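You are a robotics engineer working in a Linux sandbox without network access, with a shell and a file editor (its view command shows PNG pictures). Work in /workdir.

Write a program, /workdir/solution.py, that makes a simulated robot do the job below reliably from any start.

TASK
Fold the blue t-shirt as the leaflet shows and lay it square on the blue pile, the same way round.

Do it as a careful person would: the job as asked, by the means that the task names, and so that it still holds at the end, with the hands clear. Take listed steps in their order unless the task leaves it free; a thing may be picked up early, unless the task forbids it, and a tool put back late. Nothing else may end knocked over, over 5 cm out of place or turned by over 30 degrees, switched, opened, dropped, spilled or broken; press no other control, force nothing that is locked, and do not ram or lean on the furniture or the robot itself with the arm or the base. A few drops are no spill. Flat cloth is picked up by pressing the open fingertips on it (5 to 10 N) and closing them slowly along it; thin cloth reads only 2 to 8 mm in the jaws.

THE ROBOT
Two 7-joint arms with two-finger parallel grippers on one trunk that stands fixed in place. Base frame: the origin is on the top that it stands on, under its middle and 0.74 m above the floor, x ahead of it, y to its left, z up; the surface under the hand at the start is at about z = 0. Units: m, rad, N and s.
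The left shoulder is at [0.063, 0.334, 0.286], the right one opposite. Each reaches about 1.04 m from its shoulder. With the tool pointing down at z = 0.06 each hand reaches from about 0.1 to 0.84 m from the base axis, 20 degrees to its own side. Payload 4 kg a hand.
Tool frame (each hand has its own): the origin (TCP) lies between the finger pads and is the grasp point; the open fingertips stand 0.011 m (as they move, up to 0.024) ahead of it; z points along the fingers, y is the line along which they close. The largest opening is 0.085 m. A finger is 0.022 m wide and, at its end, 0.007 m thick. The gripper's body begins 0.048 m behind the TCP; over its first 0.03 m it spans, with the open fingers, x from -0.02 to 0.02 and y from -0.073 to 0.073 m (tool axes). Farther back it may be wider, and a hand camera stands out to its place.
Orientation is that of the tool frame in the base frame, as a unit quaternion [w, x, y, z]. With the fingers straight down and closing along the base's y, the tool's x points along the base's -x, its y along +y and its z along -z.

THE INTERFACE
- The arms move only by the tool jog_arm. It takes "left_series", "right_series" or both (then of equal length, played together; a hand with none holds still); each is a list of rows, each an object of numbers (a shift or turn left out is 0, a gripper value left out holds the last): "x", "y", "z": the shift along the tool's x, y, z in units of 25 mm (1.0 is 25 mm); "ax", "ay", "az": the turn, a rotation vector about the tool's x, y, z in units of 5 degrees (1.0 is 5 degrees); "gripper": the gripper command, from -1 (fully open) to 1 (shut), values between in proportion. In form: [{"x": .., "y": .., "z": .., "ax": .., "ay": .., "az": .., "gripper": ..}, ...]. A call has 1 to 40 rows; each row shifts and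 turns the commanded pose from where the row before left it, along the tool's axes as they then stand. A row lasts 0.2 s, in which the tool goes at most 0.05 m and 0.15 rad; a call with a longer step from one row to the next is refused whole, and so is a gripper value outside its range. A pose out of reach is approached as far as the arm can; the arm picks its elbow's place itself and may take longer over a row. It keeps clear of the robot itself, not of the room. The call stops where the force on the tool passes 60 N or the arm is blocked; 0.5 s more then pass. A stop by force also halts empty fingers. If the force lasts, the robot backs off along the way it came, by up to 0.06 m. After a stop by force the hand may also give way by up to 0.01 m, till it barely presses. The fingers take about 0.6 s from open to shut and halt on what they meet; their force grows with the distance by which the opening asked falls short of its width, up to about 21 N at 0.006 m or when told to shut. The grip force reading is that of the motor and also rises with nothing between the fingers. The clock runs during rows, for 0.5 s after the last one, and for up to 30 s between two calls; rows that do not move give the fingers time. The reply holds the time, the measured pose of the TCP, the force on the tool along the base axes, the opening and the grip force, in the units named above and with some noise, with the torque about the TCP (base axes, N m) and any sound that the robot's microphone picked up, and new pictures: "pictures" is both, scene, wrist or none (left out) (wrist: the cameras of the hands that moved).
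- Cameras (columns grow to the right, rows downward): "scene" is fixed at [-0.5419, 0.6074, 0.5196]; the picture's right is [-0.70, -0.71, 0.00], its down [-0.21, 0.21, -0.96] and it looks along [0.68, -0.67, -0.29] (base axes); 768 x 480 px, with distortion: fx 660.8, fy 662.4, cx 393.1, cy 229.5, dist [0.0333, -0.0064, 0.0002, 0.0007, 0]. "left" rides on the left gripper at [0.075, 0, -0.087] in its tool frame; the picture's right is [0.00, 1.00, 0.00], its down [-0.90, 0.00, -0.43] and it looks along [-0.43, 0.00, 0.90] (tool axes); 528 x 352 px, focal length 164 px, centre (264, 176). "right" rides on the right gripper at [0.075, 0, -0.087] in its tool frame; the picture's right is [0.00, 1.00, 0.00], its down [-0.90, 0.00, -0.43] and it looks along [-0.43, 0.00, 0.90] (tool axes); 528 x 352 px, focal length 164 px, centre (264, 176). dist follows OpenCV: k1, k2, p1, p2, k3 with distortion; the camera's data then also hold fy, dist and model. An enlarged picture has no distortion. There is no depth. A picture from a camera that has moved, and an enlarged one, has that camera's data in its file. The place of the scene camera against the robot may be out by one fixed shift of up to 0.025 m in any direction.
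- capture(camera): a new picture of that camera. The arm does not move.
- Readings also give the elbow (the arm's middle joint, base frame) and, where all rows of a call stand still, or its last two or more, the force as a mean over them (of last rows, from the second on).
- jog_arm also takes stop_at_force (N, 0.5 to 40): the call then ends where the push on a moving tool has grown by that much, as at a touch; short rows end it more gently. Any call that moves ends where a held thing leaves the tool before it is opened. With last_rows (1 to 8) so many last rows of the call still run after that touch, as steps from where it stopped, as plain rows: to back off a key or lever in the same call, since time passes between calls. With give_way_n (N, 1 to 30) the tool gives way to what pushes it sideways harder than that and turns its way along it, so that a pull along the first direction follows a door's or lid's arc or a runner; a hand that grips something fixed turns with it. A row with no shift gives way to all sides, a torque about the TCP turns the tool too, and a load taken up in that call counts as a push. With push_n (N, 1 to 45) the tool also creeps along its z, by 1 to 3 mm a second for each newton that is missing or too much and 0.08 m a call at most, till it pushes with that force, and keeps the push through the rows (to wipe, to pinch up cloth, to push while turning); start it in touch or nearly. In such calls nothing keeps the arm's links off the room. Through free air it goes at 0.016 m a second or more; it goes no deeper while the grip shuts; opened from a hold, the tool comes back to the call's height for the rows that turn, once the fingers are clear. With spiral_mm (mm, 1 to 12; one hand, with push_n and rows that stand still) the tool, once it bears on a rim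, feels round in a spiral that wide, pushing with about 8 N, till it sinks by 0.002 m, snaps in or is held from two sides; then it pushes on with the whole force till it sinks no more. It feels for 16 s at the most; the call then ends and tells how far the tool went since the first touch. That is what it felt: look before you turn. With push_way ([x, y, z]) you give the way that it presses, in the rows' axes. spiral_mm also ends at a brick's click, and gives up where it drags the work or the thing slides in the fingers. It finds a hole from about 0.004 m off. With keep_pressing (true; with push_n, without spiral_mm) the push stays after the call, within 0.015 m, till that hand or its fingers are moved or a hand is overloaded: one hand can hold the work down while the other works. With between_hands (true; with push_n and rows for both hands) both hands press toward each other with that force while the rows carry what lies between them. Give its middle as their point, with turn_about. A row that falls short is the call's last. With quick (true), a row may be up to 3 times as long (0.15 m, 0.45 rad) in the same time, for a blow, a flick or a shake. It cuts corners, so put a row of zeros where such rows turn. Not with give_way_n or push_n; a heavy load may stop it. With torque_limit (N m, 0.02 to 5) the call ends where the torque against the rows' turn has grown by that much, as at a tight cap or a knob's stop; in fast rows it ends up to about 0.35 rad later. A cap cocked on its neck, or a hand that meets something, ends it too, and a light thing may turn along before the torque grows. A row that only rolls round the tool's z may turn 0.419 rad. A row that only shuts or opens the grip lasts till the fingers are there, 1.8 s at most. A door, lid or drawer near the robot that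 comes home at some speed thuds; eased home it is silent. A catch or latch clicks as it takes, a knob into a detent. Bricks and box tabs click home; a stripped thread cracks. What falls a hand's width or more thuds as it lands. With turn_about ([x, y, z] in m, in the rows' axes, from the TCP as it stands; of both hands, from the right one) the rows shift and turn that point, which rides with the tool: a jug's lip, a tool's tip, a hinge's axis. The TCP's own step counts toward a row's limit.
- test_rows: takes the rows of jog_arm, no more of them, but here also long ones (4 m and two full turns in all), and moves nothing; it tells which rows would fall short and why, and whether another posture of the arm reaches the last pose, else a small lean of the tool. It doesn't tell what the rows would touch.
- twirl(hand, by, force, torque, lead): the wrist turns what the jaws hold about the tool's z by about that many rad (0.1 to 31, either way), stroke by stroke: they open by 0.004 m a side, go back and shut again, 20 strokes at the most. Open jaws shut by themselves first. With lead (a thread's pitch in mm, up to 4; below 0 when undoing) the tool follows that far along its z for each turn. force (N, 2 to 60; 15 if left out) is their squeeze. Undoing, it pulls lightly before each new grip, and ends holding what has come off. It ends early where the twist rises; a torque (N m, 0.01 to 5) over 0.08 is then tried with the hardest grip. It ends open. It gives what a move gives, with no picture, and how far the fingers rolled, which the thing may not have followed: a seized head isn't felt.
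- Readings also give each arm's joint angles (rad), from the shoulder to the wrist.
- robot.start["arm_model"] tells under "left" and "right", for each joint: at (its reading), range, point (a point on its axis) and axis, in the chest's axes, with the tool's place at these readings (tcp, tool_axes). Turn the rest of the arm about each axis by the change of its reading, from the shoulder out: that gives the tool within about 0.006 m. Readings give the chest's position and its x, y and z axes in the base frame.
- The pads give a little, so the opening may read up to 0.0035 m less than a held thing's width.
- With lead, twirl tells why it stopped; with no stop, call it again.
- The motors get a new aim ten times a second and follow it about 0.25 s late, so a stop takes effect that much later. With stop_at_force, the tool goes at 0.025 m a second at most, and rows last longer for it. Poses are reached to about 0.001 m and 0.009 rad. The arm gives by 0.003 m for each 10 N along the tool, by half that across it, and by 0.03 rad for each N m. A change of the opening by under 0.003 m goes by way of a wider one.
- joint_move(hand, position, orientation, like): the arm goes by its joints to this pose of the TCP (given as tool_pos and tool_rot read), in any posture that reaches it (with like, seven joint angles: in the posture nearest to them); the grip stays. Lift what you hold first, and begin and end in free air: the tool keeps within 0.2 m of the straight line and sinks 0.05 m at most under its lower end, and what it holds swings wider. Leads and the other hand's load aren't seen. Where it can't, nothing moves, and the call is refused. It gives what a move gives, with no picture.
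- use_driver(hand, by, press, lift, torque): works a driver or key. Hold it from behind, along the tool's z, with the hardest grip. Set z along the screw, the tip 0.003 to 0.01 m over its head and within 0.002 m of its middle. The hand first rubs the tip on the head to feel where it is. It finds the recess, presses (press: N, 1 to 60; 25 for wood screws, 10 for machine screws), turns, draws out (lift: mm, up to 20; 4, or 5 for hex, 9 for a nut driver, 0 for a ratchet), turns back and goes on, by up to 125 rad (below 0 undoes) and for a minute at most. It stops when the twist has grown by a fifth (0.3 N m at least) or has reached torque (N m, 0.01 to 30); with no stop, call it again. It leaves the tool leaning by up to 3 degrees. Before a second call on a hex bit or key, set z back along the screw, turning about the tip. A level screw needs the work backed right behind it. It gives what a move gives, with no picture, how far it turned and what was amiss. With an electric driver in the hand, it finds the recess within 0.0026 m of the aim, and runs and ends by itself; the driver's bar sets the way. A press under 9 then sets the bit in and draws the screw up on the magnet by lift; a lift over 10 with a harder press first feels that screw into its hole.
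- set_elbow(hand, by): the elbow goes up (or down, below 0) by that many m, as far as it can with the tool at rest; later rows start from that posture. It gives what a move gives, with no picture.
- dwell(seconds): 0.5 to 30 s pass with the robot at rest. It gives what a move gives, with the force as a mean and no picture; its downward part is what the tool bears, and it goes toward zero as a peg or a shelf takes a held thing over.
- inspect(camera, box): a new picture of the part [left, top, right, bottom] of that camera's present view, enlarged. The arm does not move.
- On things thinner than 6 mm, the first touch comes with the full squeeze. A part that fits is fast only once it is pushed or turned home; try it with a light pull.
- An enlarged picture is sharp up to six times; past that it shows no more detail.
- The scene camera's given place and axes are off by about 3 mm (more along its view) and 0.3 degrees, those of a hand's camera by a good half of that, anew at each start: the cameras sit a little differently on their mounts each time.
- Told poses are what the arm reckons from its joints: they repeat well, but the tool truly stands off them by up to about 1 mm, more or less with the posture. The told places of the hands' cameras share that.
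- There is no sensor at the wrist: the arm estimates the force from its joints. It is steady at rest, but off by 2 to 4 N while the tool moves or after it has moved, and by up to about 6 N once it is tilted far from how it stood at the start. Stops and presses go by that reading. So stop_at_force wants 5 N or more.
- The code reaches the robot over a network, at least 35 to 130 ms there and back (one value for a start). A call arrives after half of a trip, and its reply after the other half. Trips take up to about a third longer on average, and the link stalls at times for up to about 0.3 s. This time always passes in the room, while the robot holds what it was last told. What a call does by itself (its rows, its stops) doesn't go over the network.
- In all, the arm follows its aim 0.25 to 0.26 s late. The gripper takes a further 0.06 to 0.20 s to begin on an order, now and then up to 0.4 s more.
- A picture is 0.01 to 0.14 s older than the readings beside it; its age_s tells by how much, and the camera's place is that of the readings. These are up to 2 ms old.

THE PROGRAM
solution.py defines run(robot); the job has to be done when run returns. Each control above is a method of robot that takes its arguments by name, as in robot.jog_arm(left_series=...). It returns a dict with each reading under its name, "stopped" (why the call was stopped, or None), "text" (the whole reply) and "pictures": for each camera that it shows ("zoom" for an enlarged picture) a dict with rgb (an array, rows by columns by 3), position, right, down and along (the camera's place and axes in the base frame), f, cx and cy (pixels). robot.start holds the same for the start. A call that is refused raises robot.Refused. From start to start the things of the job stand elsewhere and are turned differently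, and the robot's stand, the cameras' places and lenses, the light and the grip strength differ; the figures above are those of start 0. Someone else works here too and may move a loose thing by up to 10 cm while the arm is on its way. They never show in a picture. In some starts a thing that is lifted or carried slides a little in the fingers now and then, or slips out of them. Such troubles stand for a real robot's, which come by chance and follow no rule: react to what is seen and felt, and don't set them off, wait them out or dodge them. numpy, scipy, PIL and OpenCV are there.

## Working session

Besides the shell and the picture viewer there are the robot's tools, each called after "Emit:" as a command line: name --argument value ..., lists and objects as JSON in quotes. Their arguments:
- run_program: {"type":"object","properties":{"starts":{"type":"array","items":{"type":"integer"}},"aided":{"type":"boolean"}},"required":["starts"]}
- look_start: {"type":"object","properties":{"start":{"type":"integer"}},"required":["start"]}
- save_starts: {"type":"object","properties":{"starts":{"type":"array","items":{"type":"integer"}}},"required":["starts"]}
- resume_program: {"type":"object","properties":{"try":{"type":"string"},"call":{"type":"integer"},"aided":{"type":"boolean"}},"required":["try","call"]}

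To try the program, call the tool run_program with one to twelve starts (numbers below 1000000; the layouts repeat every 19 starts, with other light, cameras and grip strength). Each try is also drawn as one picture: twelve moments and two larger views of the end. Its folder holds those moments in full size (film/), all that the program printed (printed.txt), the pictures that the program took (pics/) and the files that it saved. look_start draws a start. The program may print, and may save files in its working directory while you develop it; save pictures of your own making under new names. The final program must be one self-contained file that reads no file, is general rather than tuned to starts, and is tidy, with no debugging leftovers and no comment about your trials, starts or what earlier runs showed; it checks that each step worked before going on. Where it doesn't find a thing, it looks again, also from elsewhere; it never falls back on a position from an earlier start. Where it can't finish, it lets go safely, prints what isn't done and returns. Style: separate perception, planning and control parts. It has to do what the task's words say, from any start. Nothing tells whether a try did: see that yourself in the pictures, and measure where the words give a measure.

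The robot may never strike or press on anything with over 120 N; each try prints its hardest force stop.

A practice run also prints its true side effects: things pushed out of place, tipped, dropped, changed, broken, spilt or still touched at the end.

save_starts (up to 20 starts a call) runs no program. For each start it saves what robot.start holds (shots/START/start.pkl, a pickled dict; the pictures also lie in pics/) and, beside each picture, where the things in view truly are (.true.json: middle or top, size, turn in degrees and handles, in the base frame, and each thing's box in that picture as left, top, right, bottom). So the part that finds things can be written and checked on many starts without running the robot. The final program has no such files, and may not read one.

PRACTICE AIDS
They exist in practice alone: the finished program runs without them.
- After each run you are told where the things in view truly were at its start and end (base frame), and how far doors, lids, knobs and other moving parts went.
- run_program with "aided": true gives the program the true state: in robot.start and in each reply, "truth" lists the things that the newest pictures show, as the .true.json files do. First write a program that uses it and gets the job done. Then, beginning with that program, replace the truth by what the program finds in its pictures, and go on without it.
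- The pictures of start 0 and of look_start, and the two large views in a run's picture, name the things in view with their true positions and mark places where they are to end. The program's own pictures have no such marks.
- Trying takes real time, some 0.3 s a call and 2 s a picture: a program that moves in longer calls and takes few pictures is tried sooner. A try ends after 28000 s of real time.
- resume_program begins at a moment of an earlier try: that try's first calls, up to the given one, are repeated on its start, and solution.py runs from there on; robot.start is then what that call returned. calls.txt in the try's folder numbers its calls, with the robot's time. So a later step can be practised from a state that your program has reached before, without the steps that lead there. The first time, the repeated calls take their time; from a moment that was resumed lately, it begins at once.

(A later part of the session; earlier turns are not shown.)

```bash
cd /workdir && cat src/b2_shirt.py src/c_arms.py
```

```text
# ======================================================================================================================
# Perception: the shirt
# ======================================================================================================================

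OUTLINE_STEP = .003


class Cloth:
    """The shirt's outline in a top view."""

    def __init__(self, view, ring):
        self.view = view
        self.outline = resampled(ndimage.gaussian_filter1d(ring, 1.5, axis=0, mode='wrap'), OUTLINE_STEP)
        self.inward = left_of(unit(np.roll(self.outline, -3, 0) - np.roll(self.outline, 3, 0)))
        self.mask = view.inside(ring)
        self.middle = view.points[self.mask].mean(0)
        self.area = area(self.outline)
        self.sun_showing, self.print = view.find_print(self.mask)
        self.tree = cKDTree(self.outline)

    def edge(self, point, outward, width=.022, reach=.08):
        """The point of the line through `point` at which a finger coming in against `outward` first meets the cloth."""
        ahead, side = Frame(point, bearing(outward)).local(self.outline).T
        ahead = ahead[(np.abs(side) < width / 2) & (np.abs(ahead) < reach) & (self.inward @ outward < .3)]
        return point + outward * (ahead.max() if len(ahead) else 0.)

    def outermost(self, angle):
        return self.outline[np.argmax(self.outline @ heading(angle))]

    def wrinkles(self, frame):
        """The share of the cloth along a frame's middle line that ridges and their shadows take up."""
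        shade = np.log(self.view.light + .02)
        ridges = np.abs(ndimage.gaussian_filter(shade, 2) - ndimage.gaussian_filter(shade, 6)) > .05
        inner = ndimage.binary_erosion(self.mask, iterations=14) & (np.abs(frame.local(self.view.points)[..., 1]) < .11)
        return ridges[inner].sum() / max(inner.sum(), 1)

    def tips(self):
        """The outline's outermost points, each with the way from it into the cloth."""
        tips = []
        for tip in map(self.outermost, np.arange(0, 360, 10) * DEG):
            if all(length(tip - other) > .02 for other, _ in tips):
                near = self.view.points[self.mask & (length(self.view.points - tip) < .035)]
                inward = unit(near.mean(0) - tip)
                around = self.outline[length(self.outline - tip) < .02]
                tips.append((around[np.argmin(around @ inward)], inward))
        return tips


def shadow_of(view, corners):
    """The cells of a top view that a convex body with these corners hides."""
    eye = view.picture['position']
    flat = eye[:2] + (corners[:, :2] - eye[:2]) * ((eye[2] - view.height) / np.maximum(eye[2] - corners[:, 2], .02))[:, None]
    return view.inside(cv2.convexHull(flat.astype(np.float32))[:, 0])


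def find_cloth(picture, room):
    """The largest blue patch on the table that is neither the pile nor the leaflet."""
    view = TopView(picture, picture['position'][:2] - (.145, 0), .5)
    square = np.array(list(itertools.product((-.5, .5), repeat=2)))
    pile = room.pile.frame.world(square * (room.pile.size + .02))
    view.cloth &= ~shadow_of(view, np.vstack([raised(pile, 0.), raised(pile, room.pile.top)]))
    up, side = (square * (.14, LEAFLET_SIZE[1]) + (.19, 0)).T
    figures = raised(room.leaflet.world(np.stack([up * math.sin(LEAFLET_LEAN), side], -1)), up * math.cos(LEAFLET_LEAN))
    view.cloth &= ~shadow_of(view, figures)
    rings = view.garments()
    return Cloth(view, max(rings, key=area)) if rings else None


def shirt_outline(left=1., right=1.):
    """Points and inward normals of the shirt's outline without the sleeves, its sides folded in to the given half widths."""
    ring = resampled(np.clip(resampled(SHIRT, .002), (0, -right), (1, left)), .01)
    inward = left_of(unit(np.roll(ring, -1, 0) - np.roll(ring, 1, 0)))
    body = (np.abs(ring[:, 1]) < .115) | (ring[:, 0] < .21)
    return ring[body], inward[body]


def fit_shirt(cloth, model, guesses=None):
    """The frame that lays a model outline on the cloth's outline, and how far each of its points stays off."""
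    points, normals = model
    if guesses is None:
        guesses = [Frame(cloth.middle - SHIRT_LENGTH / 2 * heading(angle), angle) for angle in np.arange(0, 360, 20) * DEG]
    tree = cKDTree(np.hstack([cloth.outline, .02 * cloth.inward]))
    fits = []
    for frame in guesses:
        for tolerance in np.geomspace(.04, .008, 14):
            placed, facing = frame.world(points), frame.world(normals) - frame.origin
            misses, nearest = tree.query(np.hstack([placed, .02 * facing]))
            weights = 1 / (1 + (misses / tolerance) ** 2)
            slopes = np.column_stack([facing, (left_of(placed - frame.origin) * facing).sum(1)]) * weights[:, None]
            change = np.linalg.lstsq(slopes, ((cloth.outline[nearest] - placed) * facing).sum(1) * weights, rcond=None)[0]
            frame = Frame(frame.origin + change[:2], frame.angle + change[2])
        fits.append((np.minimum(misses, .025).mean(), frame, cloth.tree.query(frame.world(points))[0]))
    return min(fits, key=lambda fit: fit[0])[1:]


@dataclass
class Shirt:
    """A shirt that lies more or less open. Its frame is at the middle of the hem and points to the middle of the collar."""
    cloth: Cloth
    frame: Frame
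    length: float
    collar_width: float
    misses: np.ndarray

    @property
    def face_up(self):
        return self.cloth.sun_showing > .1

    @property
    def hem_corners(self):
        return [self.cloth.outermost(self.frame.angle + math.pi - side * 38 * DEG) for side in (-1, 1)]

    @property
    def hem_shows(self):
        """Whether the shirt is open enough to tell its hem."""
        return (self.cloth.area > .085 and np.median(self.misses) < (.025 if self.cloth.print else .012)
                and np.diff(self.frame.local(self.hem_corners)[:, 1])[0] > .16)

    def edge(self, s, w, outward):
        return self.frame.local(self.cloth.edge(self.frame.world((s, w)), outward, .006, .1))

    def width(self, s, half=HEM_WIDTH / 2):
        return self.edge(s, half, self.frame.across)[1] - self.edge(s, -half, -self.frame.across)[1]

    def unevenness(self):
        """How far the spread shirt's body and its top are from flat, each scaled so that a flat one stays under 1."""
        hem = max(abs(self.edge(0, w, -self.frame.along)[0]) for w in (-.12, 0, .12))
        shoulder = min(self.edge(.4, w, self.frame.along)[0] for w in (-.085, .085))
        body = ((SHIRT_LENGTH - self.length) / .012, (HEM_WIDTH - min(map(self.width, (.03, .11, .19)))) / .025, hem / .014,
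                self.cloth.wrinkles(self.frame) / .02)
        top = abs(self.collar_width - COLLAR_WIDTH) / .022, (self.length - shoulder - .02) / .014
        self.faults = np.array([body[0], top[0], body[1], body[2], top[1], body[3]])  #D
        return max(body), max(top)


def find_shirt(cloth, folded=(), guess=None):
    """Fits the shirt's shape to the cloth, with the sides `folded` taken to be folded in."""
    if cloth.print:
        guess = Frame(cloth.print.world((NECK_TO_SUN - SHIRT_LENGTH, 0)), cloth.print.angle)
    elif guess:
        guess = Frame(cloth.middle - SHIRT_LENGTH / 2 * guess.along, guess.angle)
    frame, misses = fit_shirt(cloth, shirt_outline(*(HALF_WIDTH if side in folded else 1. for side in (1, -1))), guess and [guess])
    peaks = np.array([cloth.outermost(frame.angle + side * 19 * DEG) for side in (1, -1)])
    neck = peaks.mean(0) - frame.origin
    if abs(neck @ frame.across) < .03:
        frame.angle = bearing(neck)
    hem = np.mean([cloth.edge(frame.world((0, w)), -frame.along, .006, .03) for w in (-.07, .07)], 0)
    frame.origin = hem
    return Shirt(cloth, frame, frame.local(peaks.mean(0))[0], length(peaks[0] - peaks[1]), misses)


def find_on_pile(picture, pile, packet):
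    """The frame of the folded shirt on the pile, and how far it juts out past the pile. None if its print does not show."""
    view = TopView(picture, pile.frame.origin, .25, pile.top + .015)
    ring = max(view.garments(), key=area, default=None)
    showing, printed = (0., None) if ring is None else view.find_print(view.inside(ring))
    if not printed or showing < .75:
        return None
    local = pile.frame.local(ring)
    beyond = np.array([local.max(0), -local.min(0)]) - pile.size / 2
    ahead = pile.frame.local(printed.origin)[0] + NECK_TO_SUN - packet.size[0] / 2
    aside = np.maximum(beyond[:, 1] - (packet.size[1] - pile.size[1]) / 2, 0) @ (1, -1)
    log('ONPILE', np.array([ahead, aside]), round(wrap(printed.angle - pile.frame.angle) / DEG), 'beyond', beyond, 'sun', showing)  #D
    return Frame(pile.frame.world((ahead, aside)), printed.angle), beyond.max()


def edge_shift(picture, cloth, edge, inward):
    """How far further in the cloth's edge lies, seen from close by; None if the cloth no longer lies as it did."""
    view = TopView(picture, edge, .06, step=.001)
    was, now = cloth.view.read(cloth.mask, view.points)[view.known] > .5, (view.cloth | view.yellow)[view.known]
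    depth, side = np.moveaxis(Frame(edge, bearing(inward)).local(view.points), -1, 0)
    met = depth[ndimage.binary_opening(view.cloth, iterations=2) & (np.abs(side) < .011) & (np.abs(depth) < .03)]
    log('hover agree', (was & now).sum() / was.sum(), (~was & ~now).sum() / (~was).sum(), met.min() if len(met) else None)  #D
    if (was & now).sum() < .45 * was.sum() or (~was & ~now).sum() < .35 * (~was).sum():
        return None
    return float(np.clip(met.min(), -.012, .012)) if len(met) else 0.


# ======================================================================================================================
# Planning: the arms and the room
# ======================================================================================================================

TIP = .024
FINGER_WIDTH, FINGER_THICKNESS = .022, .007
# Spheres that cover a hand and its wrist: x, y, z in the tool frame, and the radius.
HAND_SPHERES = np.array([
    (0, 0, .005, .018), (0, .025, -.03, .022), (0, -.025, -.03, .022), (0, .048, -.068, .022), (0, -.048, -.068, .022),
    (0, 0, -.11, .045), (.08, 0, -.102, .025), (-.035, 0, -.106, .027), (.058, .026, -.156, .024),
    (.058, -.026, -.156, .024), (0, 0, -.16, .04), (0, 0, -.21, .04), (0, 0, -.26, .045), (0, 0, -.31, .058)])
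# Spheres that cover an arm: their shares of the shoulder, the elbow and the wrist, the offset along the elbow's axis, the radius.
LINK_SPHERES = np.array([
    (.6, .4, 0, 0, .053), (.5, .5, 0, 0, .05), (.38, .62, 0, 0, .05), (.26, .74, 0, 0, .053), (.14, .86, 0, 0, .06),
    (0, 1, 0, .033, .057), (0, 1, 0, -.033, .057), (0, .84, .16, 0, .061), (0, .7, .3, 0, .055), (0, .56, .44, 0, .05),
    (0, .42, .58, 0, .047), (0, .28, .72, 0, .046), (0, .14, .86, 0, .048)])
RADII = np.r_[HAND_SPHERES[:, 3], LINK_SPHERES[:, 4]]
# The robot picks its elbow's place itself, so the links may stray this far from their planned places.
STRAY = np.r_[np.zeros(len(HAND_SPHERES)), .025 * LINK_SPHERES[:, 1]]
# Nearer than this to a joint's stop, the robot swings its elbow away.
JOINT_MARGINS = np.array([.35, .15, .35, .08, .35, .1, .35])
COLUMNS = np.array([(.06, .33), (.06, -.33)])
# The robot's fixed parts as capsules (end, end, radius): the mast with its foot, bracket and head, and the arms' columns.
TRUNK = [((0, 0, 0), (0, 0, .06), .038), ((.045, 0, .1), (-.12, 0, .1), .022), ((-.005, 0, .13), (-.26, 0, .8), .033),
         ((-.12, 0, .8), (-.27, 0, .8), .07), *[((x, y, 0), (x, y, .2), .05) for x, y in COLUMNS.tolist()],
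         *[((x, y, .25), (x, y, .295), .072) for x, y in COLUMNS.tolist()]]
# Where the hands wait. From there the left camera overlooks the table in front of the robot.
REST = {'left': (np.array([.32, -.045, .48]), tool_frame(0.)),
        'right': (np.array([.34, -.52, .45]), tool_frame(0., (-10 * DEG, 0.)))}


def about(axis, angle):
    return turn(np.asarray(angle)[..., None] * np.asarray(axis, float))


class Arm:
    """Kinematics of one arm, for whole batches of postures."""

    def __init__(self, model, chest, chest_axes):
        chest_axes = np.array(chest_axes)
        self.at = np.array(model['at'])
        self.low, self.high = np.array(model['range']).T
        points = np.array(chest) + np.array(model['point'] + [model['tcp']]) @ chest_axes
        self.base, self.links = points[0], np.diff(points, axis=0)
        self.axes = unit(np.array(model['axis']) @ chest_axes)
        self.tool = Rotation.from_matrix((np.array(model['tool_axes']) @ chest_axes).T).as_matrix()
        self.skews = np.array([np.cross(np.eye(3), axis) for axis in self.axes])
        joints, axes, self.upright_tool = (part[0] for part in self.frames(np.zeros((1, 7))))
        self.signs = np.sign(axes.sum(1))
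        self.shoulder = raised(self.base, joints[1, 2])
        self.upper, self.fore, self.hand = np.diff(joints[[1, 3, 5, 7], 2])

    def frames(self, q):
        """The joints' places followed by the TCP, the joints' axes, and the tool's rotation."""
        change = (q - self.at)[:, :, None, None]
        turns = np.eye(3) + np.sin(change) * self.skews + (1 - np.cos(change)) * (self.skews @ self.skews)
        joints, axes = np.empty((len(q), 8, 3)), np.empty((len(q), 7, 3))
        joints[:, 0], rotation = self.base, np.eye(3)
        for i in range(7):
            rotation = rotation @ turns[:, i]
            axes[:, i] = rotation @ self.axes[i]
            joints[:, i + 1] = joints[:, i] + rotation @ self.links[i]
        return joints, axes, rotation @ self.tool

    def pose(self, q):
        joints, _, rotation = self.frames(q[None])
        return joints[0, 7], rotation[0]

    def step(self, q, position, rotation):
        """The least joint motion toward a pose, as the robot itself takes it."""
        joints, axes, now = self.frames(q)
        spin = rotation @ now.swapaxes(1, 2)
        spin = (spin - spin.swapaxes(1, 2))[:, [2, 0, 1], [1, 2, 0]] / 2
        error = np.concatenate([position - joints[:, 7], .3 * spin], 1)
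        jacobian = np.concatenate([np.cross(axes, joints[:, 7:] - joints[:, :7]), .3 * axes], 2)
        weights = np.linalg.solve(jacobian.swapaxes(1, 2) @ jacobian + 2e-4 * np.eye(6), error[..., None])
        change = (jacobian @ weights)[..., 0]
        return q + change / np.maximum(np.abs(change).max(1, keepdims=True) / .5, 1)

    def stretch(self, position, rotation):
        """The distance from the shoulder to the wrist, as a share of the straight arm."""
        return length(position - self.hand * rotation[..., 2] - self.shoulder) / (self.upper + self.fore)

    def within_reach(self, position, rotation):
        """The pose's position, drawn toward the shoulder where the arm is too short for it."""
        line = position - self.hand * rotation[..., 2] - self.shoulder
        return position - line * np.maximum(1 - .992 / self.stretch(position, rotation), 0)[..., None]

    def posture(self, position, rotation, swivel):
        """Joint angles for poses, with the elbow swung by `swivel` from its highest place."""
        position = self.within_reach(position, rotation)
        line = position - self.hand * rotation[..., 2] - self.shoulder
        reach, line = length(line)[:, None], unit(line)
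        side = unit(np.cross(UP, line))
        out = np.cos(swivel)[:, None] * np.cross(line, side) + np.sin(swivel)[:, None] * side
        foot = (reach ** 2 + self.upper ** 2 - self.fore ** 2) / (2 * reach)
        upper = foot * line + np.sqrt(np.maximum(self.upper ** 2 - foot ** 2, 1e-6)) * out
        fore = unit(reach * line - upper)
        upper = unit(upper)
        hinge = unit(np.cross(upper, fore))
        upper_frame = np.stack([np.cross(hinge, upper), hinge, upper], -1)
        fore_frame = np.stack([np.cross(hinge, fore), hinge, fore], -1)
        q = np.column_stack([*self.ball_angles(upper_frame, 2), np.arccos((upper * fore).sum(1)),
                             *self.ball_angles(fore_frame.swapaxes(1, 2) @ rotation @ self.upright_tool.T, 0)])
        q = q * self.signs
        for _ in range(2):
            q = self.step(q, position, rotation)
        return q

    @staticmethod
    def ball_angles(rotation, small):
        """The z-y-z angles of rotations, on the branch that keeps the angle numbered `small` away from its stops."""
        first, last = bearing(rotation[:, :, 2]), bearing(rotation[:, 2] * (-1, 1, 1))
        angles = np.array([first, np.arccos(np.clip(rotation[:, 2, 2], -1, 1)), last])
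        other = np.array([wrap(first + math.pi), -angles[1], wrap(last + math.pi)])
        return np.where(np.abs(angles[small]) > 2.4, other, angles)

    def spheres(self, q):
        joints, axes, rotation = self.frames(q.reshape(-1, 7))
        hand = joints[:, 7:] + HAND_SPHERES[:, :3] @ rotation.swapaxes(1, 2)
        centres = np.concatenate([hand, LINK_SPHERES[:, :4] @ np.hstack([joints[:, [1, 3, 5]], axes[:, 3:4]])], 1)
        return centres.reshape(q.shape[:-1] + (-1, 3)).astype(np.float32)

    def room_in_joints(self, q):
        return np.minimum(q - self.low, self.high - q)


def outside(*faces):
    """The signed distance from a box-like body, given the signed distances from its faces."""
    faces = np.stack(np.broadcast_arrays(*faces))
    return np.sqrt((np.maximum(faces, 0) ** 2).sum(0)) + np.minimum(faces.max(0), 0)


def between(first, second):
    """The least gap between the spheres of two arms."""
    squares = (first ** 2).sum(-1)[..., None] + (second ** 2).sum(-1)[..., None, :] - 2 * first @ second.swapaxes(-1, -2)
    return (np.sqrt(np.maximum(squares, 0)) - (RADII[:, None] + RADII).astype(np.float32)).min((-1, -2))


@dataclass
class Room:
    """What stands round the work. A wall is its outward normal and its distance from the origin."""
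    walls: list = field(default_factory=list)
    leaflet: Frame = None
    pile: 'Pile' = None

    def distances(self, points):
        """The distance of the points from each obstacle, with the obstacles along the first axis."""
        x, y, z = (np.ascontiguousarray(points[..., k]) for k in range(3))
        found = []
        for start, end, radius in TRUNK:
            dx, dy, dz = x - start[0], y - start[1], z - start[2]
            run, rise = end[0] - start[0], end[2] - start[2]
            share = np.clip((dx * run + dz * rise) / (run ** 2 + rise ** 2), 0, 1)
            found.append(np.sqrt((dx - share * run) ** 2 + dy ** 2 + (dz - share * rise) ** 2) - radius)
        found = [np.min(found, 0)] + [offset - x * normal[0] - y * normal[1] for normal, offset in self.walls]
        if self.leaflet:
            depth, width, height = LEAFLET_SIZE
            back, side = np.moveaxis(self.leaflet.local(points), -1, 0)
            front = z * math.sin(LEAFLET_LEAN) - back * math.cos(LEAFLET_LEAN)
            found.append(outside(np.maximum(front, back - depth), np.abs(side) - width / 2, z - height))
        if self.pile:
            sides = np.abs(self.pile.frame.local(points)) - self.pile.size / 2 - .005
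            found.append(outside(sides[..., 0], sides[..., 1], z - self.pile.top))
        return np.array(found)

    def free_table(self, points):
        """How far points of the table are from what stands on it, and from where it may end by the robot's feet."""
        normal = self.walls[0][0]
        return np.min([self.distances(raised(points, .02)).min(0), points @ normal - (COLUMNS @ normal).min() + .04,
                       points[..., 0] + .02], 0)

    def gaps(self, centres):
        """The least gap between an arm's spheres and each obstacle, the table last."""
        gaps = self.distances(centres) - RADII
        gaps[1:] -= STRAY
        if self.pile:
            gaps[-1, ..., 0] += .015
        table = centres[..., 1:, 2] - RADII[1:] + .012
        return np.concatenate([gaps.min(-1), table.min(-1)[None]])


class Roadmap:
    """Free postures of one arm, to be joined by straight lines of its joints. The first is its start, the second its goal."""
    CLEARANCE = .03

    def __init__(self, arm, room, known, count, random):
        self.arm, self.room = arm, room
        first, second = known[random.integers(len(known), size=(2, 8 * count))]
        share = random.uniform(-1, .8, (len(first), 1)) + random.normal(0, .2, first.shape)
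        vias, spread = first + np.clip(share, 0, 1) * (second - first), random.uniform(.03, .2, (len(first), 1))
        joints, _, rotation = arm.frames(vias)
        position = joints[:, 7] + spread * random.normal(.7 * UP, 1, (len(vias), 3))
        rotation = turn(1.5 * spread * random.normal(0, 1, (len(vias), 3))) @ rotation
        vias += 2 * spread * random.normal(0, 1, vias.shape)
        for _ in range(3):
            vias = arm.step(vias, arm.within_reach(position, rotation), rotation)
        vias = np.clip(np.vstack([known[2:], vias]), arm.low + JOINT_MARGINS, arm.high - JOINT_MARGINS)
        self.postures = np.vstack([known[:2], vias[(self.gaps(arm.spheres(vias)) > self.CLEARANCE).all(0)][:count]])
        self.centres = arm.spheres(self.postures)
        self.costs = length((self.postures[:, None] - self.postures) * (1, 1, 1, 1, 1, 1, .6))
        self.costs += .5 * (self.costs > 0)
        self.lines_from = functools.cache(lambda number: self.lines(number, slice(None), 8))

    def gaps(self, centres):
        return np.concatenate([self.room.gaps(centres), [centres[..., 0, 2] - .08]])

    def stays_clear(self, gaps):
        """Whether gaps along lines stay wide, or at least about as wide as at the lines' ends."""
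        return gaps.min(-1) >= np.minimum(gaps[..., [0, -1]].min(-1) - .003, self.CLEARANCE - .005)

    def lines(self, first, others, count):
        """The arm's spheres along the lines from one posture to others, and which of the lines stay clear of the room."""
        centres = self.arm.spheres(np.linspace(self.postures[first], self.postures[others], count, axis=-2))
        return centres, self.stays_clear(self.gaps(centres)).all(0)

    def passable(self, lines, other_arm):
        centres, clear = lines
        return clear & self.stays_clear(between(centres, other_arm))


def find_route(maps):
    """Moves of one arm at a time that take both from their starts to their goals; None if none are found soon."""
    apart = between(maps[0].centres[:, None], maps[1].centres)
    closeness = np.where(apart < min(.04, apart[0, 0], apart[1, 1]), np.inf, np.maximum(.05 - apart, 0) / .015)
    closeness[1, 1] = 0
    queue, routes = [(0., 0., (0, 0), None, None)], {}
    while queue and (1, 1) not in routes and len(routes) < 400:
        _, cost, state, before, k = heapq.heappop(queue)
        if state in routes or before and not maps[k].passable(maps[k].lines(before[k], state[k], 50),
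                                                              maps[1 - k].centres[state[1 - k]]):
            continue
        routes[state] = routes[before] + [(HANDS[k], maps[k].postures[state[k]])] if before else []
        for k, own in enumerate(maps):
            for number in np.flatnonzero(own.passable(own.lines_from(state[k]), maps[1 - k].centres[state[1 - k]])):
                after = (state[0], number) if k else (number, state[1])
                spent = cost + own.costs[state[k], number] + closeness[after]
                if after not in routes and spent < np.inf:
                    ahead = maps[0].costs[after[0], 1] + maps[1].costs[after[1], 1]
                    heapq.heappush(queue, (spent + 1.5 * ahead, spent, after, state, k))
    return routes.get((1, 1))
```

```bash
cd /workdir && cat src/d_strokes.py
```

```text
# ======================================================================================================================
# Planning: strokes
# ======================================================================================================================

APPROACH = .115
MARGIN = .02
SAFE_STRAIN = .75


@dataclass
class Pinch:
    """A hold on an edge of the cloth. One finger pins it, `bite` inside the edge; the other sweeps in from `clear` outside.

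    `thickness` is that of the pressed cloth and `floor` the height of what it lies on. `run` is the way along the edge that
    ends up pointing to the other hand.
    """
    edge: np.ndarray
    inward: np.ndarray
    bite: float = .022
    clear: float = .006
    thickness: float = .002
    floor: float = 0.
    run: np.ndarray = None

    @property
    def gap(self):
        return self.bite + self.clear

    @property
    def held(self):
        """The place of the cloth that ends up at the shut fingertips."""
        return self.edge + self.inward * self.bite

    @property
    def height(self):
        return self.floor + .7 * self.thickness

    @property
    def lean(self):
        """The lean of the wrist that sets the outer finger on the floor while the inner one is on the cloth."""
        return -self.inward * self.thickness / (self.gap + FINGER_THICKNESS)


@dataclass
class Track:
    """The way of one hand's shut fingertips, with the hand's turn since the pinch and the lean of its wrist."""
    tips: np.ndarray
    turned: np.ndarray
    lean: np.ndarray


class Stroke:
    """One move of the cloth with one hand or both, from the pinches to the release.

    `tracks` gives the ideal tracks for a batch of settings. `starts` are settings to begin the search from, and `scales`
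    tell how far a setting may stray for one unit of cost. `play` tells the same, in degrees, for the hand at the pinch, on
    the way and at the release: its yaw, its lean along the fingers' width and its lean along their closing line. The fingers
    let go by `opening` and go on by `parting` as they draw back. With `widest`, the hands find their span by feel.
    """
    pinches = ()
    starts = np.zeros((1, 0))
    scales = np.zeros(0)
    play = ((8, 10, 1.5), (8, 15, 20), (6, 12, 10))
    phases = ()
    speed = .15
    opening = .05
    parting = 0.
    widest = None

    def tracks(self, settings):
        raise NotImplementedError

    def faults(self, settings, tracks, room):
        """What speaks against the settings for the cloth's sake."""
        return np.zeros((len(settings), 0))


@dataclass
class Plan:
    """For each hand: its pinch, its first posture and its poses. These run from over the pinch to clear of the cloth."""
    stroke: Stroke
    settings: np.ndarray
    pinches: dict
    postures: dict
    poses: dict
    cost: float
    strain: float
    mode: np.ndarray
    freedom: np.ndarray

    @property
    def safe(self):
        return self.strain < SAFE_STRAIN

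    @property
    def price(self):
        return self.cost + 30 * self.strain + 200 * (not self.safe)


class Planner:
    """Bends a stroke's ideal tracks as little as it can till both arms can follow them freely."""
    PER_HAND = 10
    # For each round of the search: how many options stay in it, and how hard strains count.
    ROUNDS = ((24, .7), (16, .7), (12, .7), (10, 1.5), (8, 1.5), (6, 1.5), (6, 3), (5, 3), (4, 3), (4, 6), (3, 6), (2, 6), (2, 6), (1, 6))

    def __init__(self, arms, room):
        self.arms, self.room, self.stiffness = arms, room, 1.
        self.random = np.random.default_rng(0)

    def plan(self, stroke, begun=None):
        """The best plan of a few searches. With the plan `begun`, the hands keep the hold that they took in it."""
        plans = []
        for scatter in (0., .8, 1.3):
            plans.append(self.search(stroke, begun, scatter))
            if plans[-1].price < 50:
                break
        return min(plans, key=lambda plan: plan.price)

    def search(self, stroke, begun=None, scatter=0.):
        """Tries both ways to share the pinches and both sides for each camera, and refines the most promising."""
        options = list(itertools.product(stroke.starts, itertools.product((0, 1), repeat=3)))
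        free = np.ones(2 * self.PER_HAND + len(stroke.scales))
        if begun:
            options = [(begun.settings - begun.freedom[2 * self.PER_HAND:] * stroke.scales, begun.mode)]
            free[:4] = free[self.PER_HAND:self.PER_HAND + 4] = 0
        starts, modes = np.array([start for start, _ in options]), np.array([mode for _, mode in options])
        x = free * self.random.normal(0, scatter, (len(modes), len(free))) + (begun.freedom if begun else 0.)
        self.stiffness = self.ROUNDS[0][1]
        costs = (self.judge(stroke, starts, modes, x)[0] ** 2).sum(1)
        for staying, self.stiffness in self.ROUNDS:
            best = np.argsort(costs)[:staying]
            starts, modes, x = starts[best], modes[best], x[best]
            x, costs = self.improve(stroke, starts, modes, x, free)
        best = [np.argmin(costs)]
        _, strain, settings, poses, postures = self.judge(stroke, starts[best], modes[best], x[best])
        log('plan', type(stroke).__name__, '%.1f %.2f' % (costs.min(), strain.max()))  #D
        return Plan(stroke, settings[0], dict(zip(HANDS[::1 - 2 * modes[best[0], 0]], stroke.pinches)),
                    {hand: postures[hand][0] for hand in HANDS},
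                    {hand: list(zip(poses[hand][0][0], poses[hand][1][0])) for hand in HANDS},
                    costs.min(), strain.max(), modes[best[0]], x[best[0]])

    def improve(self, stroke, starts, modes, x, free):
        """One Levenberg-Marquardt step for every option."""
        def residuals(trials):
            repeats = trials.shape[1]
            found = self.judge(stroke, starts.repeat(repeats, 0), modes.repeat(repeats, 0), trials.reshape(-1, size))[0]
            return found.reshape(len(x), repeats, -1)

        size, nudge = x.shape[1], .02
        found = residuals(x[:, None] + nudge * np.eye(size + 1, size, -1))
        slopes = np.clip((found[:, 1:] - found[:, :1]) / nudge, -200, 200) * free[:, None]
        normal, gradient = slopes @ slopes.swapaxes(1, 2), slopes @ found[:, 0, :, None]
        steps = [np.zeros_like(x)]
        for damping, share in ((0, 1), (0, .5), (0, .15), (5, 1), (40, 1), (400, 1), (4000, 1)):
            step = -np.linalg.solve(normal + np.diag(damping + 1 - free), gradient)[..., 0]
            steps.append(share * step / np.maximum(np.abs(step).max(1, keepdims=True) / 1.5, 1))
        trials = x[:, None] + np.stack(steps, 1)
        costs = (residuals(trials) ** 2).sum(2)
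        return trials[np.arange(len(x)), costs.argmin(1)], costs.min(1)

    def judge(self, stroke, starts, modes, x):
        """Residuals of a batch of candidates. A strain of 1 stands for a touch or a joint at its stop."""
        settings = starts + x[:, 2 * self.PER_HAND:] * stroke.scales
        tracks = stroke.tracks(settings)
        poses, firsts = {}, {}
        for k, hand in enumerate(HANDS):
            own = x[:, k * self.PER_HAND:(k + 1) * self.PER_HAND]
            idle, role = np.divmod(modes[:, 0] ^ k, len(tracks))
            position, rotation = poses[hand] = self.hand_poses(stroke, tracks, role, modes[:, 1 + k], own[:, 1:])
            position[idle > 0], rotation[idle > 0] = REST[hand]
            firsts[hand] = self.arms[hand].posture(position[:, 0], rotation[:, 0], .6 * own[:, 0])
        postures, strains = self.follow(firsts, poses)
        crossed = np.maximum(poses['right'][0][:, [0, -1], 1] - poses['left'][0][:, [0, -1], 1], 0) / .1
        residuals = np.hstack([x, self.stiffness * strains.reshape(len(x), -1), crossed,
                               stroke.faults(settings, tracks, self.room)])
        return residuals, strains, settings, poses, postures

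    def follow(self, firsts, poses):
        """The postures in which the arms follow batches of poses, and the strains on the way."""
        postures, centres, strains = {}, {}, []
        for hand in HANDS:
            arm, (position, rotation) = self.arms[hand], poses[hand]
            aim, q = arm.within_reach(position, rotation), [firsts[hand]]
            for t in range(1, aim.shape[1]):
                nearer = (q[-1] + arm.step(q[-1], aim[:, t], rotation[:, t])) / 2
                for _ in range(2):
                    nearer = arm.step(nearer, aim[:, t], rotation[:, t])
                q.append(nearer)
            q = postures[hand] = np.stack(q, 1)
            centres[hand] = arm.spheres(q)
            strains += [*(1 - self.room.gaps(centres[hand]) / MARGIN), (arm.stretch(position, rotation) - .982) / .02,
                        *np.moveaxis(1 - arm.room_in_joints(q) / JOINT_MARGINS, -1, 0)]
        strains.append(1 - between(centres['left'], centres['right']) / MARGIN)
        return postures, np.maximum(np.stack(strains, 1), 0)

    def is_free(self, postures, paths):
        """Whether the hands can go from these postures through these lists of poses; a hand without one stays."""
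        count, poses = max(map(len, paths.values())), {}
        for hand in HANDS:
            now = self.arms[hand].pose(postures[hand])
            poses[hand] = [np.array(part)[None] for part in zip(now, *paths.get(hand, [now] * count))]
        strains = self.follow({hand: postures[hand][None] for hand in HANDS}, poses)[1]
        return bool(np.all(strains <= np.maximum(strains[..., :1] + .1, 1.1)))

    @staticmethod
    def hand_poses(stroke, tracks, role, camera_side, freedom):
        """TCP positions and rotations of the hand that takes the pinch numbered `role`."""
        def own(name, *shape):
            both = [np.broadcast_to(getattr(track, name), (len(role), len(stroke.phases)) + shape) for track in tracks]
            return np.stack(both)[role, np.arange(len(role))]

        blend = np.maximum(1 - np.abs(np.array(stroke.phases)[:, None] - np.arange(3)), 0)
        knots = freedom.reshape(-1, 3, 3) * np.array(stroke.play) * DEG
        knots[:, 1:, 0] += knots[:, :1, 0]
        extra = blend @ knots
        first = np.array([bearing(pinch.inward) for pinch in stroke.pinches])[role] + math.pi * (camera_side - .5)
        yaw = first[:, None] + own('turned') + extra[..., 0]
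        side = heading(yaw)
        lean = own('lean', 2) + blend[:, :1] * np.array([pinch.lean for pinch in stroke.pinches])[role, None]
        rotation = tool_frame(yaw, lean + extra[..., 1:2] * side + extra[..., 2:] * left_of(side))
        corner = FINGER_WIDTH / 2 * np.abs(rotation[..., 2, :1])
        position = own('tips', 3) - TIP * rotation[..., 2] + UP * corner
        over = position[:, :1] - APPROACH * rotation[:, :1, :, 2]
        off = position[:, -1:] - .04 * rotation[:, -1:, :, 2] + raised(stroke.parting * unit(np.diff(own('tips', 3)[:, -2:, :2], axis=1)), 0.)
        rotation = rotation[:, [0, *range(len(stroke.phases)), -1, -1]]
        return np.concatenate([over, position, off, off - .06 * rotation[:, -1:, :, 2] + .01 * UP], 1), rotation


class Fold(Stroke):
    """Carries an edge over a crease. `crease` has its first axis pointing the way that the edge goes."""

    def __init__(self, pinches, crease, lean, landing, pull):
        self.pinches = pinches
        share = np.linspace(0, 1, 9)
        self.phases = 2 * share
        self.ideal = []
        middle = np.mean([crease.local(pinch.held)[1] for pinch in pinches])
        for pinch in pinches:
            radius, side = crease.local(pinch.held) * (-1, 1)
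            ahead, arch = -radius * np.cos(math.pi * share), np.sin(math.pi * share)
            height = pinch.height + (landing - pinch.height) * share + min(radius + .006, .78 * radius + .018) * arch
            side = side + np.sign(side - middle) * pull * np.minimum(4 * share, 1)
            self.ideal.append(Track(raised(crease.world(np.stack([ahead, side], -1)), height), 0 * share,
                                    lean * share[:, None] * crease.along))

    def tracks(self, settings):
        return self.ideal


class Drag(Stroke):
    """Draws the cloth along by an edge, as from the frame `source` to the frame `target`."""
    speed = .08
    opening = .04
    parting = .015

    def __init__(self, pinches, source, target):
        self.pinches, self.phases = pinches, np.linspace(0, 2, 5)
        share = np.array([0, .1, .5, .8, 1])
        self.ideal = []
        for pinch in pinches:
            way = target.world(source.local(pinch.held)) - pinch.held
            tips = raised(pinch.held + share[:, None] * way, pinch.height + .008 * np.sign(share))
            self.ideal.append(Track(tips, share * wrap(target.angle - source.angle), -40 * DEG * share[:, None] * pinch.inward))

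    def tracks(self, settings):
        return self.ideal


class Lay(Stroke):
    """Lifts the cloth by two pinches till it hangs free, and draws it down flat with the hands going ahead of it.

    The settings are where the middle between the hands ends, how far the line between them turns, the way of the hands (1 to
    the left of the line from the first pinch to the second, -1 to its right), the detour that they make in carrying, how far
    the cloth slides once it has touched down, and how far each wrist leans ahead at the end.
    """
    RISE, CARRY, SINK = 4, 8, 7
    play = ((10, 10, 2), (20, 25, 30), (12, 18, 2))
    speed = .22
    parting = .02
    drop, floor, slide, lean, landing = SHIRT_LENGTH, 0., .08, 25 * DEG, .012
    footprint = None

    def __init__(self, pinches, span, end, ways, scales):
        self.pinches, self.span = pinches, span
        self.goal = end
        self.line = bearing(pinches[1].held - pinches[0].held)
        starts = [[0, 0, wrap(end.angle - way * math.pi / 2 - self.line) + round_trip, way, 0, 0, self.slide, self.lean, self.lean]
                  for way in ways for round_trip in (0, -2 * math.pi, 2 * math.pi)]
        self.starts = np.array([start for start in starts if abs(start[2]) < 240 * DEG])
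        self.scales = np.r_[scales, 0, .12, .12, .025, .3, .3]
        self.phases = np.r_[np.linspace(0, 1, self.RISE + 1), np.ones(self.CARRY), np.linspace(1, 2, self.SINK + 1)[1:]]

    def end(self, settings):
        return Frame(self.goal.world(settings[..., None, :2]), (self.line + settings[..., 2] + settings[..., 3] * math.pi / 2)[..., None])

    def descent(self):
        """Marks of the way down: the step, the way still to go, the height, and the shares of the slide and the span."""
        return [(0, self.drop + .02, self.drop + .02, 1, 1), (1, self.drop - .045, self.drop - .03, 1, 1),
                (self.SINK - 1, .04, self.landing + .008, 0, 1), (self.SINK, 0, self.landing, 0, .97)]

    def tracks(self, settings):
        def ramp(before, count):
            return np.clip((np.arange(len(self.phases)) - before) / count, 0, 1)

        rise, carry, sink = ramp(0, self.RISE), ramp(self.RISE - 1, self.CARRY), ramp(self.RISE + self.CARRY, self.SINK)
        first, second = self.pinches[0].held, self.pinches[1].held
        end = self.end(settings)
        steps, *columns = np.array(self.descent()).T
        behind, height, sliding, taut = (np.interp(sink * self.SINK, steps, column) for column in columns)
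        behind, height = behind + settings[:, 6:7] * sliding, self.floor + height
        height = self.pinches[0].height * (1 - rise) + height * rise
        middle = (first + second) / 2 * (1 - carry[:, None]) + (end.origin - behind[..., None] * end.along) * carry[:, None]
        middle = middle + settings[:, None, 4:6] * np.sin(math.pi * carry)[:, None]
        turned = settings[:, 2:3] * carry
        spread = ramp(self.RISE + self.CARRY - 1, 1) if self.widest else rise
        span = length(second - first) * (1 - spread) + self.span * spread * taut
        ahead = heading(self.line + turned + settings[:, 3:4] * math.pi / 2)
        tracks = []
        for pinch, sign, lean in zip(self.pinches, (-1, 1), settings.T[7:, :, None]):
            twist = 0 if pinch.run is None else wrap(bearing(sign * (first - second)) - bearing(pinch.run))
            trailing = np.maximum(-lean, 0) * sink
            tips = raised(middle + sign * span[:, None] / 2 * heading(self.line + turned) - .02 * trailing[..., None] * ahead,
                          height + .035 * trailing)
            tracks.append(Track(tips, turned + twist * rise, (15 * DEG * (rise - sink) + lean * sink)[..., None] * ahead))
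        return tracks

    def faults(self, settings, tracks, room):
        """The cloth has to hang clear of everything, in front of the robot, and to come down on free table."""
        first, second = (track.tips[:, self.RISE:] for track in tracks)
        top = np.linspace(first, second, 5, axis=-2)
        hanging = top[:, :self.CARRY + 1, ::2] - self.drop * UP
        faults = [(.02 - room.distances(hanging).min(0)) / .04, (.06 - top[..., 0].min(-1)) / .02,
                  (.1 - length(top[..., None, :2] - COLUMNS).min((-1, -2))) / .015]
        if self.footprint is not None:
            faults.append((.015 - room.free_table(self.end(settings).world(self.footprint))) / .015)
        return np.maximum(np.hstack([fault.reshape(len(settings), -1) for fault in faults]), 0)


class Shake(Lay):
    """Lays crumpled cloth out near `place` by two of its tips; the hands find by feel how far apart they can go."""
    play = ((25, 14, 4), (35, 25, 35), (25, 20, 2))
    drop, landing, widest = .41, .02, .45

    def __init__(self, tips, place, span=.3):
        pinches = [Pinch(*tip, bite=.028, thickness=.003) for tip in tips]
        span = max(length(tips[0][0] - tips[1][0]), span)
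        self.footprint = np.array([(-back * self.drop, side * (span + back * .12)) for back in np.linspace(0, 1, 6)
                                   for side in np.linspace(-.5, .5, 5)])
        super().__init__(pinches, span, Frame(place.world((self.drop, 0)), place.angle), (1, -1), (.04, .04, .3))


class HemLay(Lay):
    """Lays the shirt face down on `place` by the corners of its hem, or only somewhere near if it need not be `exact`."""
    drop, widest = SHIRT_LENGTH - .019, HEM_WIDTH - .025

    def __init__(self, frame, corners, face_up, place, edge=None, exact=True):
        pinches = []
        for side, corner in zip((-1, 1), corners):
            spot = corner - (.016 if exact else .045) * side * frame.across
            pinches.append(Pinch(edge(spot, -frame.along) if edge else spot, frame.along, run=-side * frame.across))
        if not exact:
            self.widest, self.footprint = self.widest - .058, (.02, 0) - SHIRT_SPOTS
        super().__init__(pinches, self.widest, Frame(place.world((.02, 0)), place.angle + math.pi), (-1 if face_up else 1,),
                         (.006, .006, .03) if exact else (.04, .04, .3))


class TurnOver(Lay):
    """Lays the folded shirt on the pile by its crease. A wrist that cannot get ahead of its fingers there trails behind."""
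    BITE, SPAN = .025, .12
    slide, lean, opening = .03, 35 * DEG, .04

    def __init__(self, packet, pile, edge=None):
        frame, half = packet.frame, packet.size[0] / 2
        pinches = [Pinch(edge(spot, -frame.along) if edge else spot, frame.along, self.BITE, .008, .003)
                   for spot in frame.world([(-half, -self.SPAN / 2), (-half, self.SPAN / 2)])]
        self.drop, self.floor = 2 * half - self.BITE + .005, pile.top
        end = Frame(pile.frame.world((self.BITE - half - .008, 0)), pile.frame.angle + math.pi)
        super().__init__(pinches, 1.03 * self.SPAN, end, (-1,), (.02, .003, .015))
        ways = [(0, 1, 1)] + [(short, *leans) for short in (0, -.04) for leans in ((-1.2, 1), (1, -1.2))]
        self.starts = np.array([(short, *start[1:7], *self.lean * np.array(leans)) for start in self.starts for short, *leans in ways])

    def descent(self):
        """The shirt is let down beside the pile and drawn in over its edge, which smooths the hanging layers shut."""
        return [(0, self.drop + .03, self.drop + .02, 1, 1), (1, self.drop + .015, self.drop - .04, 1, 1),
                (2, self.drop - .02, self.drop - .075, 0, 1), (self.SINK - 2, .085, self.landing + .018, 0, 1),
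                (self.SINK, 0, self.landing, 0, .99)]

    def faults(self, settings, tracks, room):
        return np.hstack([super().faults(settings, tracks, room), 5 * np.tanh(settings[:, :1] / .015), 4 * np.minimum(settings[:, 7:], 0)])


# ======================================================================================================================
# Planning: the leaflet's steps as strokes
# ======================================================================================================================

def side_fold(frame, long, side, edge=None):
    """Folds in the side toward `side` of the frame's second axis. `edge` finds the cloth's edge; without it, it is ideal."""
    outward = side * frame.across
    spots = frame.world([(.025, side * .15), (long - .085, side * .17)])
    pinches = [Pinch(edge(spot, outward) if edge else spot, -outward) for spot in spots]
    return Fold(pinches, Frame(frame.world((0, side * HALF_WIDTH)), bearing(-outward)), 25 * DEG, .012, .004)


def tuck(frame, s, w):
    """Folds in what sticks out to (s, w). A sleeve that lay under the body sticks out a little and turns about its seam."""
    side, out = np.sign(w), abs(w) - HALF_WIDTH
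    pinch = Pinch(frame.world((s, w)), -side * frame.across, min(out, .022))
    crease = .05 if s > .2 and out < .055 else min(HALF_WIDTH, abs(w) - pinch.bite - .01)
    return Fold([pinch], Frame(frame.world((s, side * crease)), bearing(pinch.inward)), 25 * DEG, .02, 0.)


def hem_fold(frame, long, edge=None):
    """Folds the hem up till it is just short of the collar."""
    spots = frame.world([(0, -.068), (0, .068)])
    pinches = [Pinch(edge(spot, -frame.along) if edge else spot, frame.along, thickness=.003) for spot in spots]
    return Fold(pinches, Frame(frame.world(((long - .016) / 2, 0)), frame.angle), 35 * DEG, .022, .004)


def square_up(frame, packet, pile):
    """Draws the folded shirt square on the pile, by the point of its crease from which the rest trails to its place.

    None if that would take a push.
    """
    half, shift = packet.size[0] / 2, frame.local(pile.frame.origin)
    gyration = length(packet.size) ** 2 / 14
    aside = (-half * shift[1] - gyration * wrap(pile.frame.angle - frame.angle)) / min(shift[0], -.006)
    spot = -half, np.clip(aside, -.06, .06)
    if frame.local(pile.frame.world(spot))[0] > -half - .006:
        return None
    return Drag([Pinch(frame.world(spot), frame.along, .022, .012, .003, pile.top + .005)], frame, pile.frame)


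def plan_shake(planner, cloth, stage):
    """A plan to take the cloth by two tips far apart; of open cloth, by two that lie along one side."""
    def worth(pair):
        across = Frame(pair[0][0], bearing(pair[1][0] - pair[0][0])).local(cloth.outline)[:, 1]
        return length(pair[0][0] - pair[1][0]) - 1.5 * (cloth.area > .06) * min(across.max(), -across.min())

    tips = [tip for tip in cloth.tips() if planner.room.distances(raised(tip[0], .06)).min() > .035]
    plans = []
    for pair in sorted(itertools.combinations(tips, 2), key=worth, reverse=True)[:20]:
        plan = planner.plan(Shake(pair, stage))
        if plan.price < 180:
            plans.append((plan.price - 2000 * worth(pair), len(plans), plan))
            if plan.price < 70 or len(plans) > 3:
                break
    return min(plans)[2] if plans else None


def plan_spread(planner, shirt, stage, place, by_shoulders):
    """The next plan toward the flat shirt: by its shoulders or its hem if they show and can be reached, else by two tips."""
    frame, cloth, strokes = shirt.frame, shirt.cloth, []
    if shirt.hem_shows:
        shoulders = [(cloth.edge(frame.world((shirt.length - .03, w)), frame.along), -frame.along) for w in (-.115, .115)]
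        strokes = [Shake(shoulders, goal, .25) for goal in (place, stage) if by_shoulders]
        strokes += [HemLay(frame, shirt.hem_corners, shirt.face_up, place, cloth.edge, exact) for exact in (True, False)]
    return next((plan for plan in map(planner.plan, strokes) if plan.price < 110), None) or plan_shake(planner, cloth, stage)


def roomiest_place(room, angle, spots):
    """The frame, turned by `angle`, in which the spread shirt and hands at `spots` on both its sides have the most room."""
    x, y = np.meshgrid(np.arange(.1, .45, .01), np.arange(-.25, .25, .01))
    frames = Frame(np.stack([x.ravel(), y.ravel()], -1)[:, None] - SHIRT_LENGTH / 2 * heading(angle), angle)
    pinches = frames.world([(s, sign * w) for sign in (-1, 1) for s, w in spots])
    cloth = np.maximum(.02 - room.free_table(frames.world(SHIRT_SPOTS)), 0) / np.where(np.abs(SHIRT_SPOTS[:, 1]) > .18, .025, .01)
    hands = np.maximum(.1 - room.distances(raised(pinches, .1)).min(0), 0) / .04
    cramped = np.maximum(.27 - length(pinches[:, :, None] - COLUMNS).min(-1), 0) / .06
    costs = (cloth ** 2).sum(1) + (hands ** 2 + cramped ** 2).sum(1) * 4 / len(spots)
    return Frame(frames.origin[costs.argmin(), 0], angle), costs.min()


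def cheapest_place(planner, angles, spots, strokes):
    """Of the roomiest places at these angles, the one whose `strokes` suit the arms best."""
    places = []
    for place, price in sorted((roomiest_place(planner.room, angle, spots) for angle in angles), key=lambda found: found[1])[:10]:
        for stroke in strokes(place):
            if not places or price < min(places)[0]:
                price += planner.search(stroke).price
        places.append((price, len(places), place))
        log('place', round(place.angle / DEG), place.world((.216, 0)), price)  #D
    return min(places)[2]


def ideal_hem_lay(source, face_up, place):
    return HemLay(source, source.world([(0, -HEM_WIDTH / 2), (0, HEM_WIDTH / 2)]), face_up, place)


def choose_place(planner):
    """Where to spread the shirt so that all of its folds and the way to the pile suit the arms."""
    def strokes(place):
        packet = Pile(Frame(place.world((SHIRT_LENGTH - pile.size[0] / 2, 0)), place.angle), pile.size, 0.)
        return (side_fold(place, SHIRT_LENGTH, -1), side_fold(place, SHIRT_LENGTH, 1), hem_fold(place, SHIRT_LENGTH),
                TurnOver(packet, pile), ideal_hem_lay(place, False, place))

    pile = planner.room.pile
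    spots = (.02, .14), (.31, .19), (.41, .07), (0, .07)
    return cheapest_place(planner, pile.frame.angle + np.arange(140, 321, 10) * DEG, spots, strokes)


def choose_stage(planner, cloth, place):
    """Where to shake the shirt out so that it can be laid from there on its place, whichever face comes up."""
    def strokes(stage):
        return Shake(tips, stage), ideal_hem_lay(stage, True, place), ideal_hem_lay(stage, False, place)

    tips = max(itertools.combinations(cloth.tips(), 2), key=lambda pair: length(pair[0][0] - pair[1][0]))
    return cheapest_place(planner, np.arange(0, 360, 20) * DEG, ((0, .14), (.41, .15)), strokes)
```

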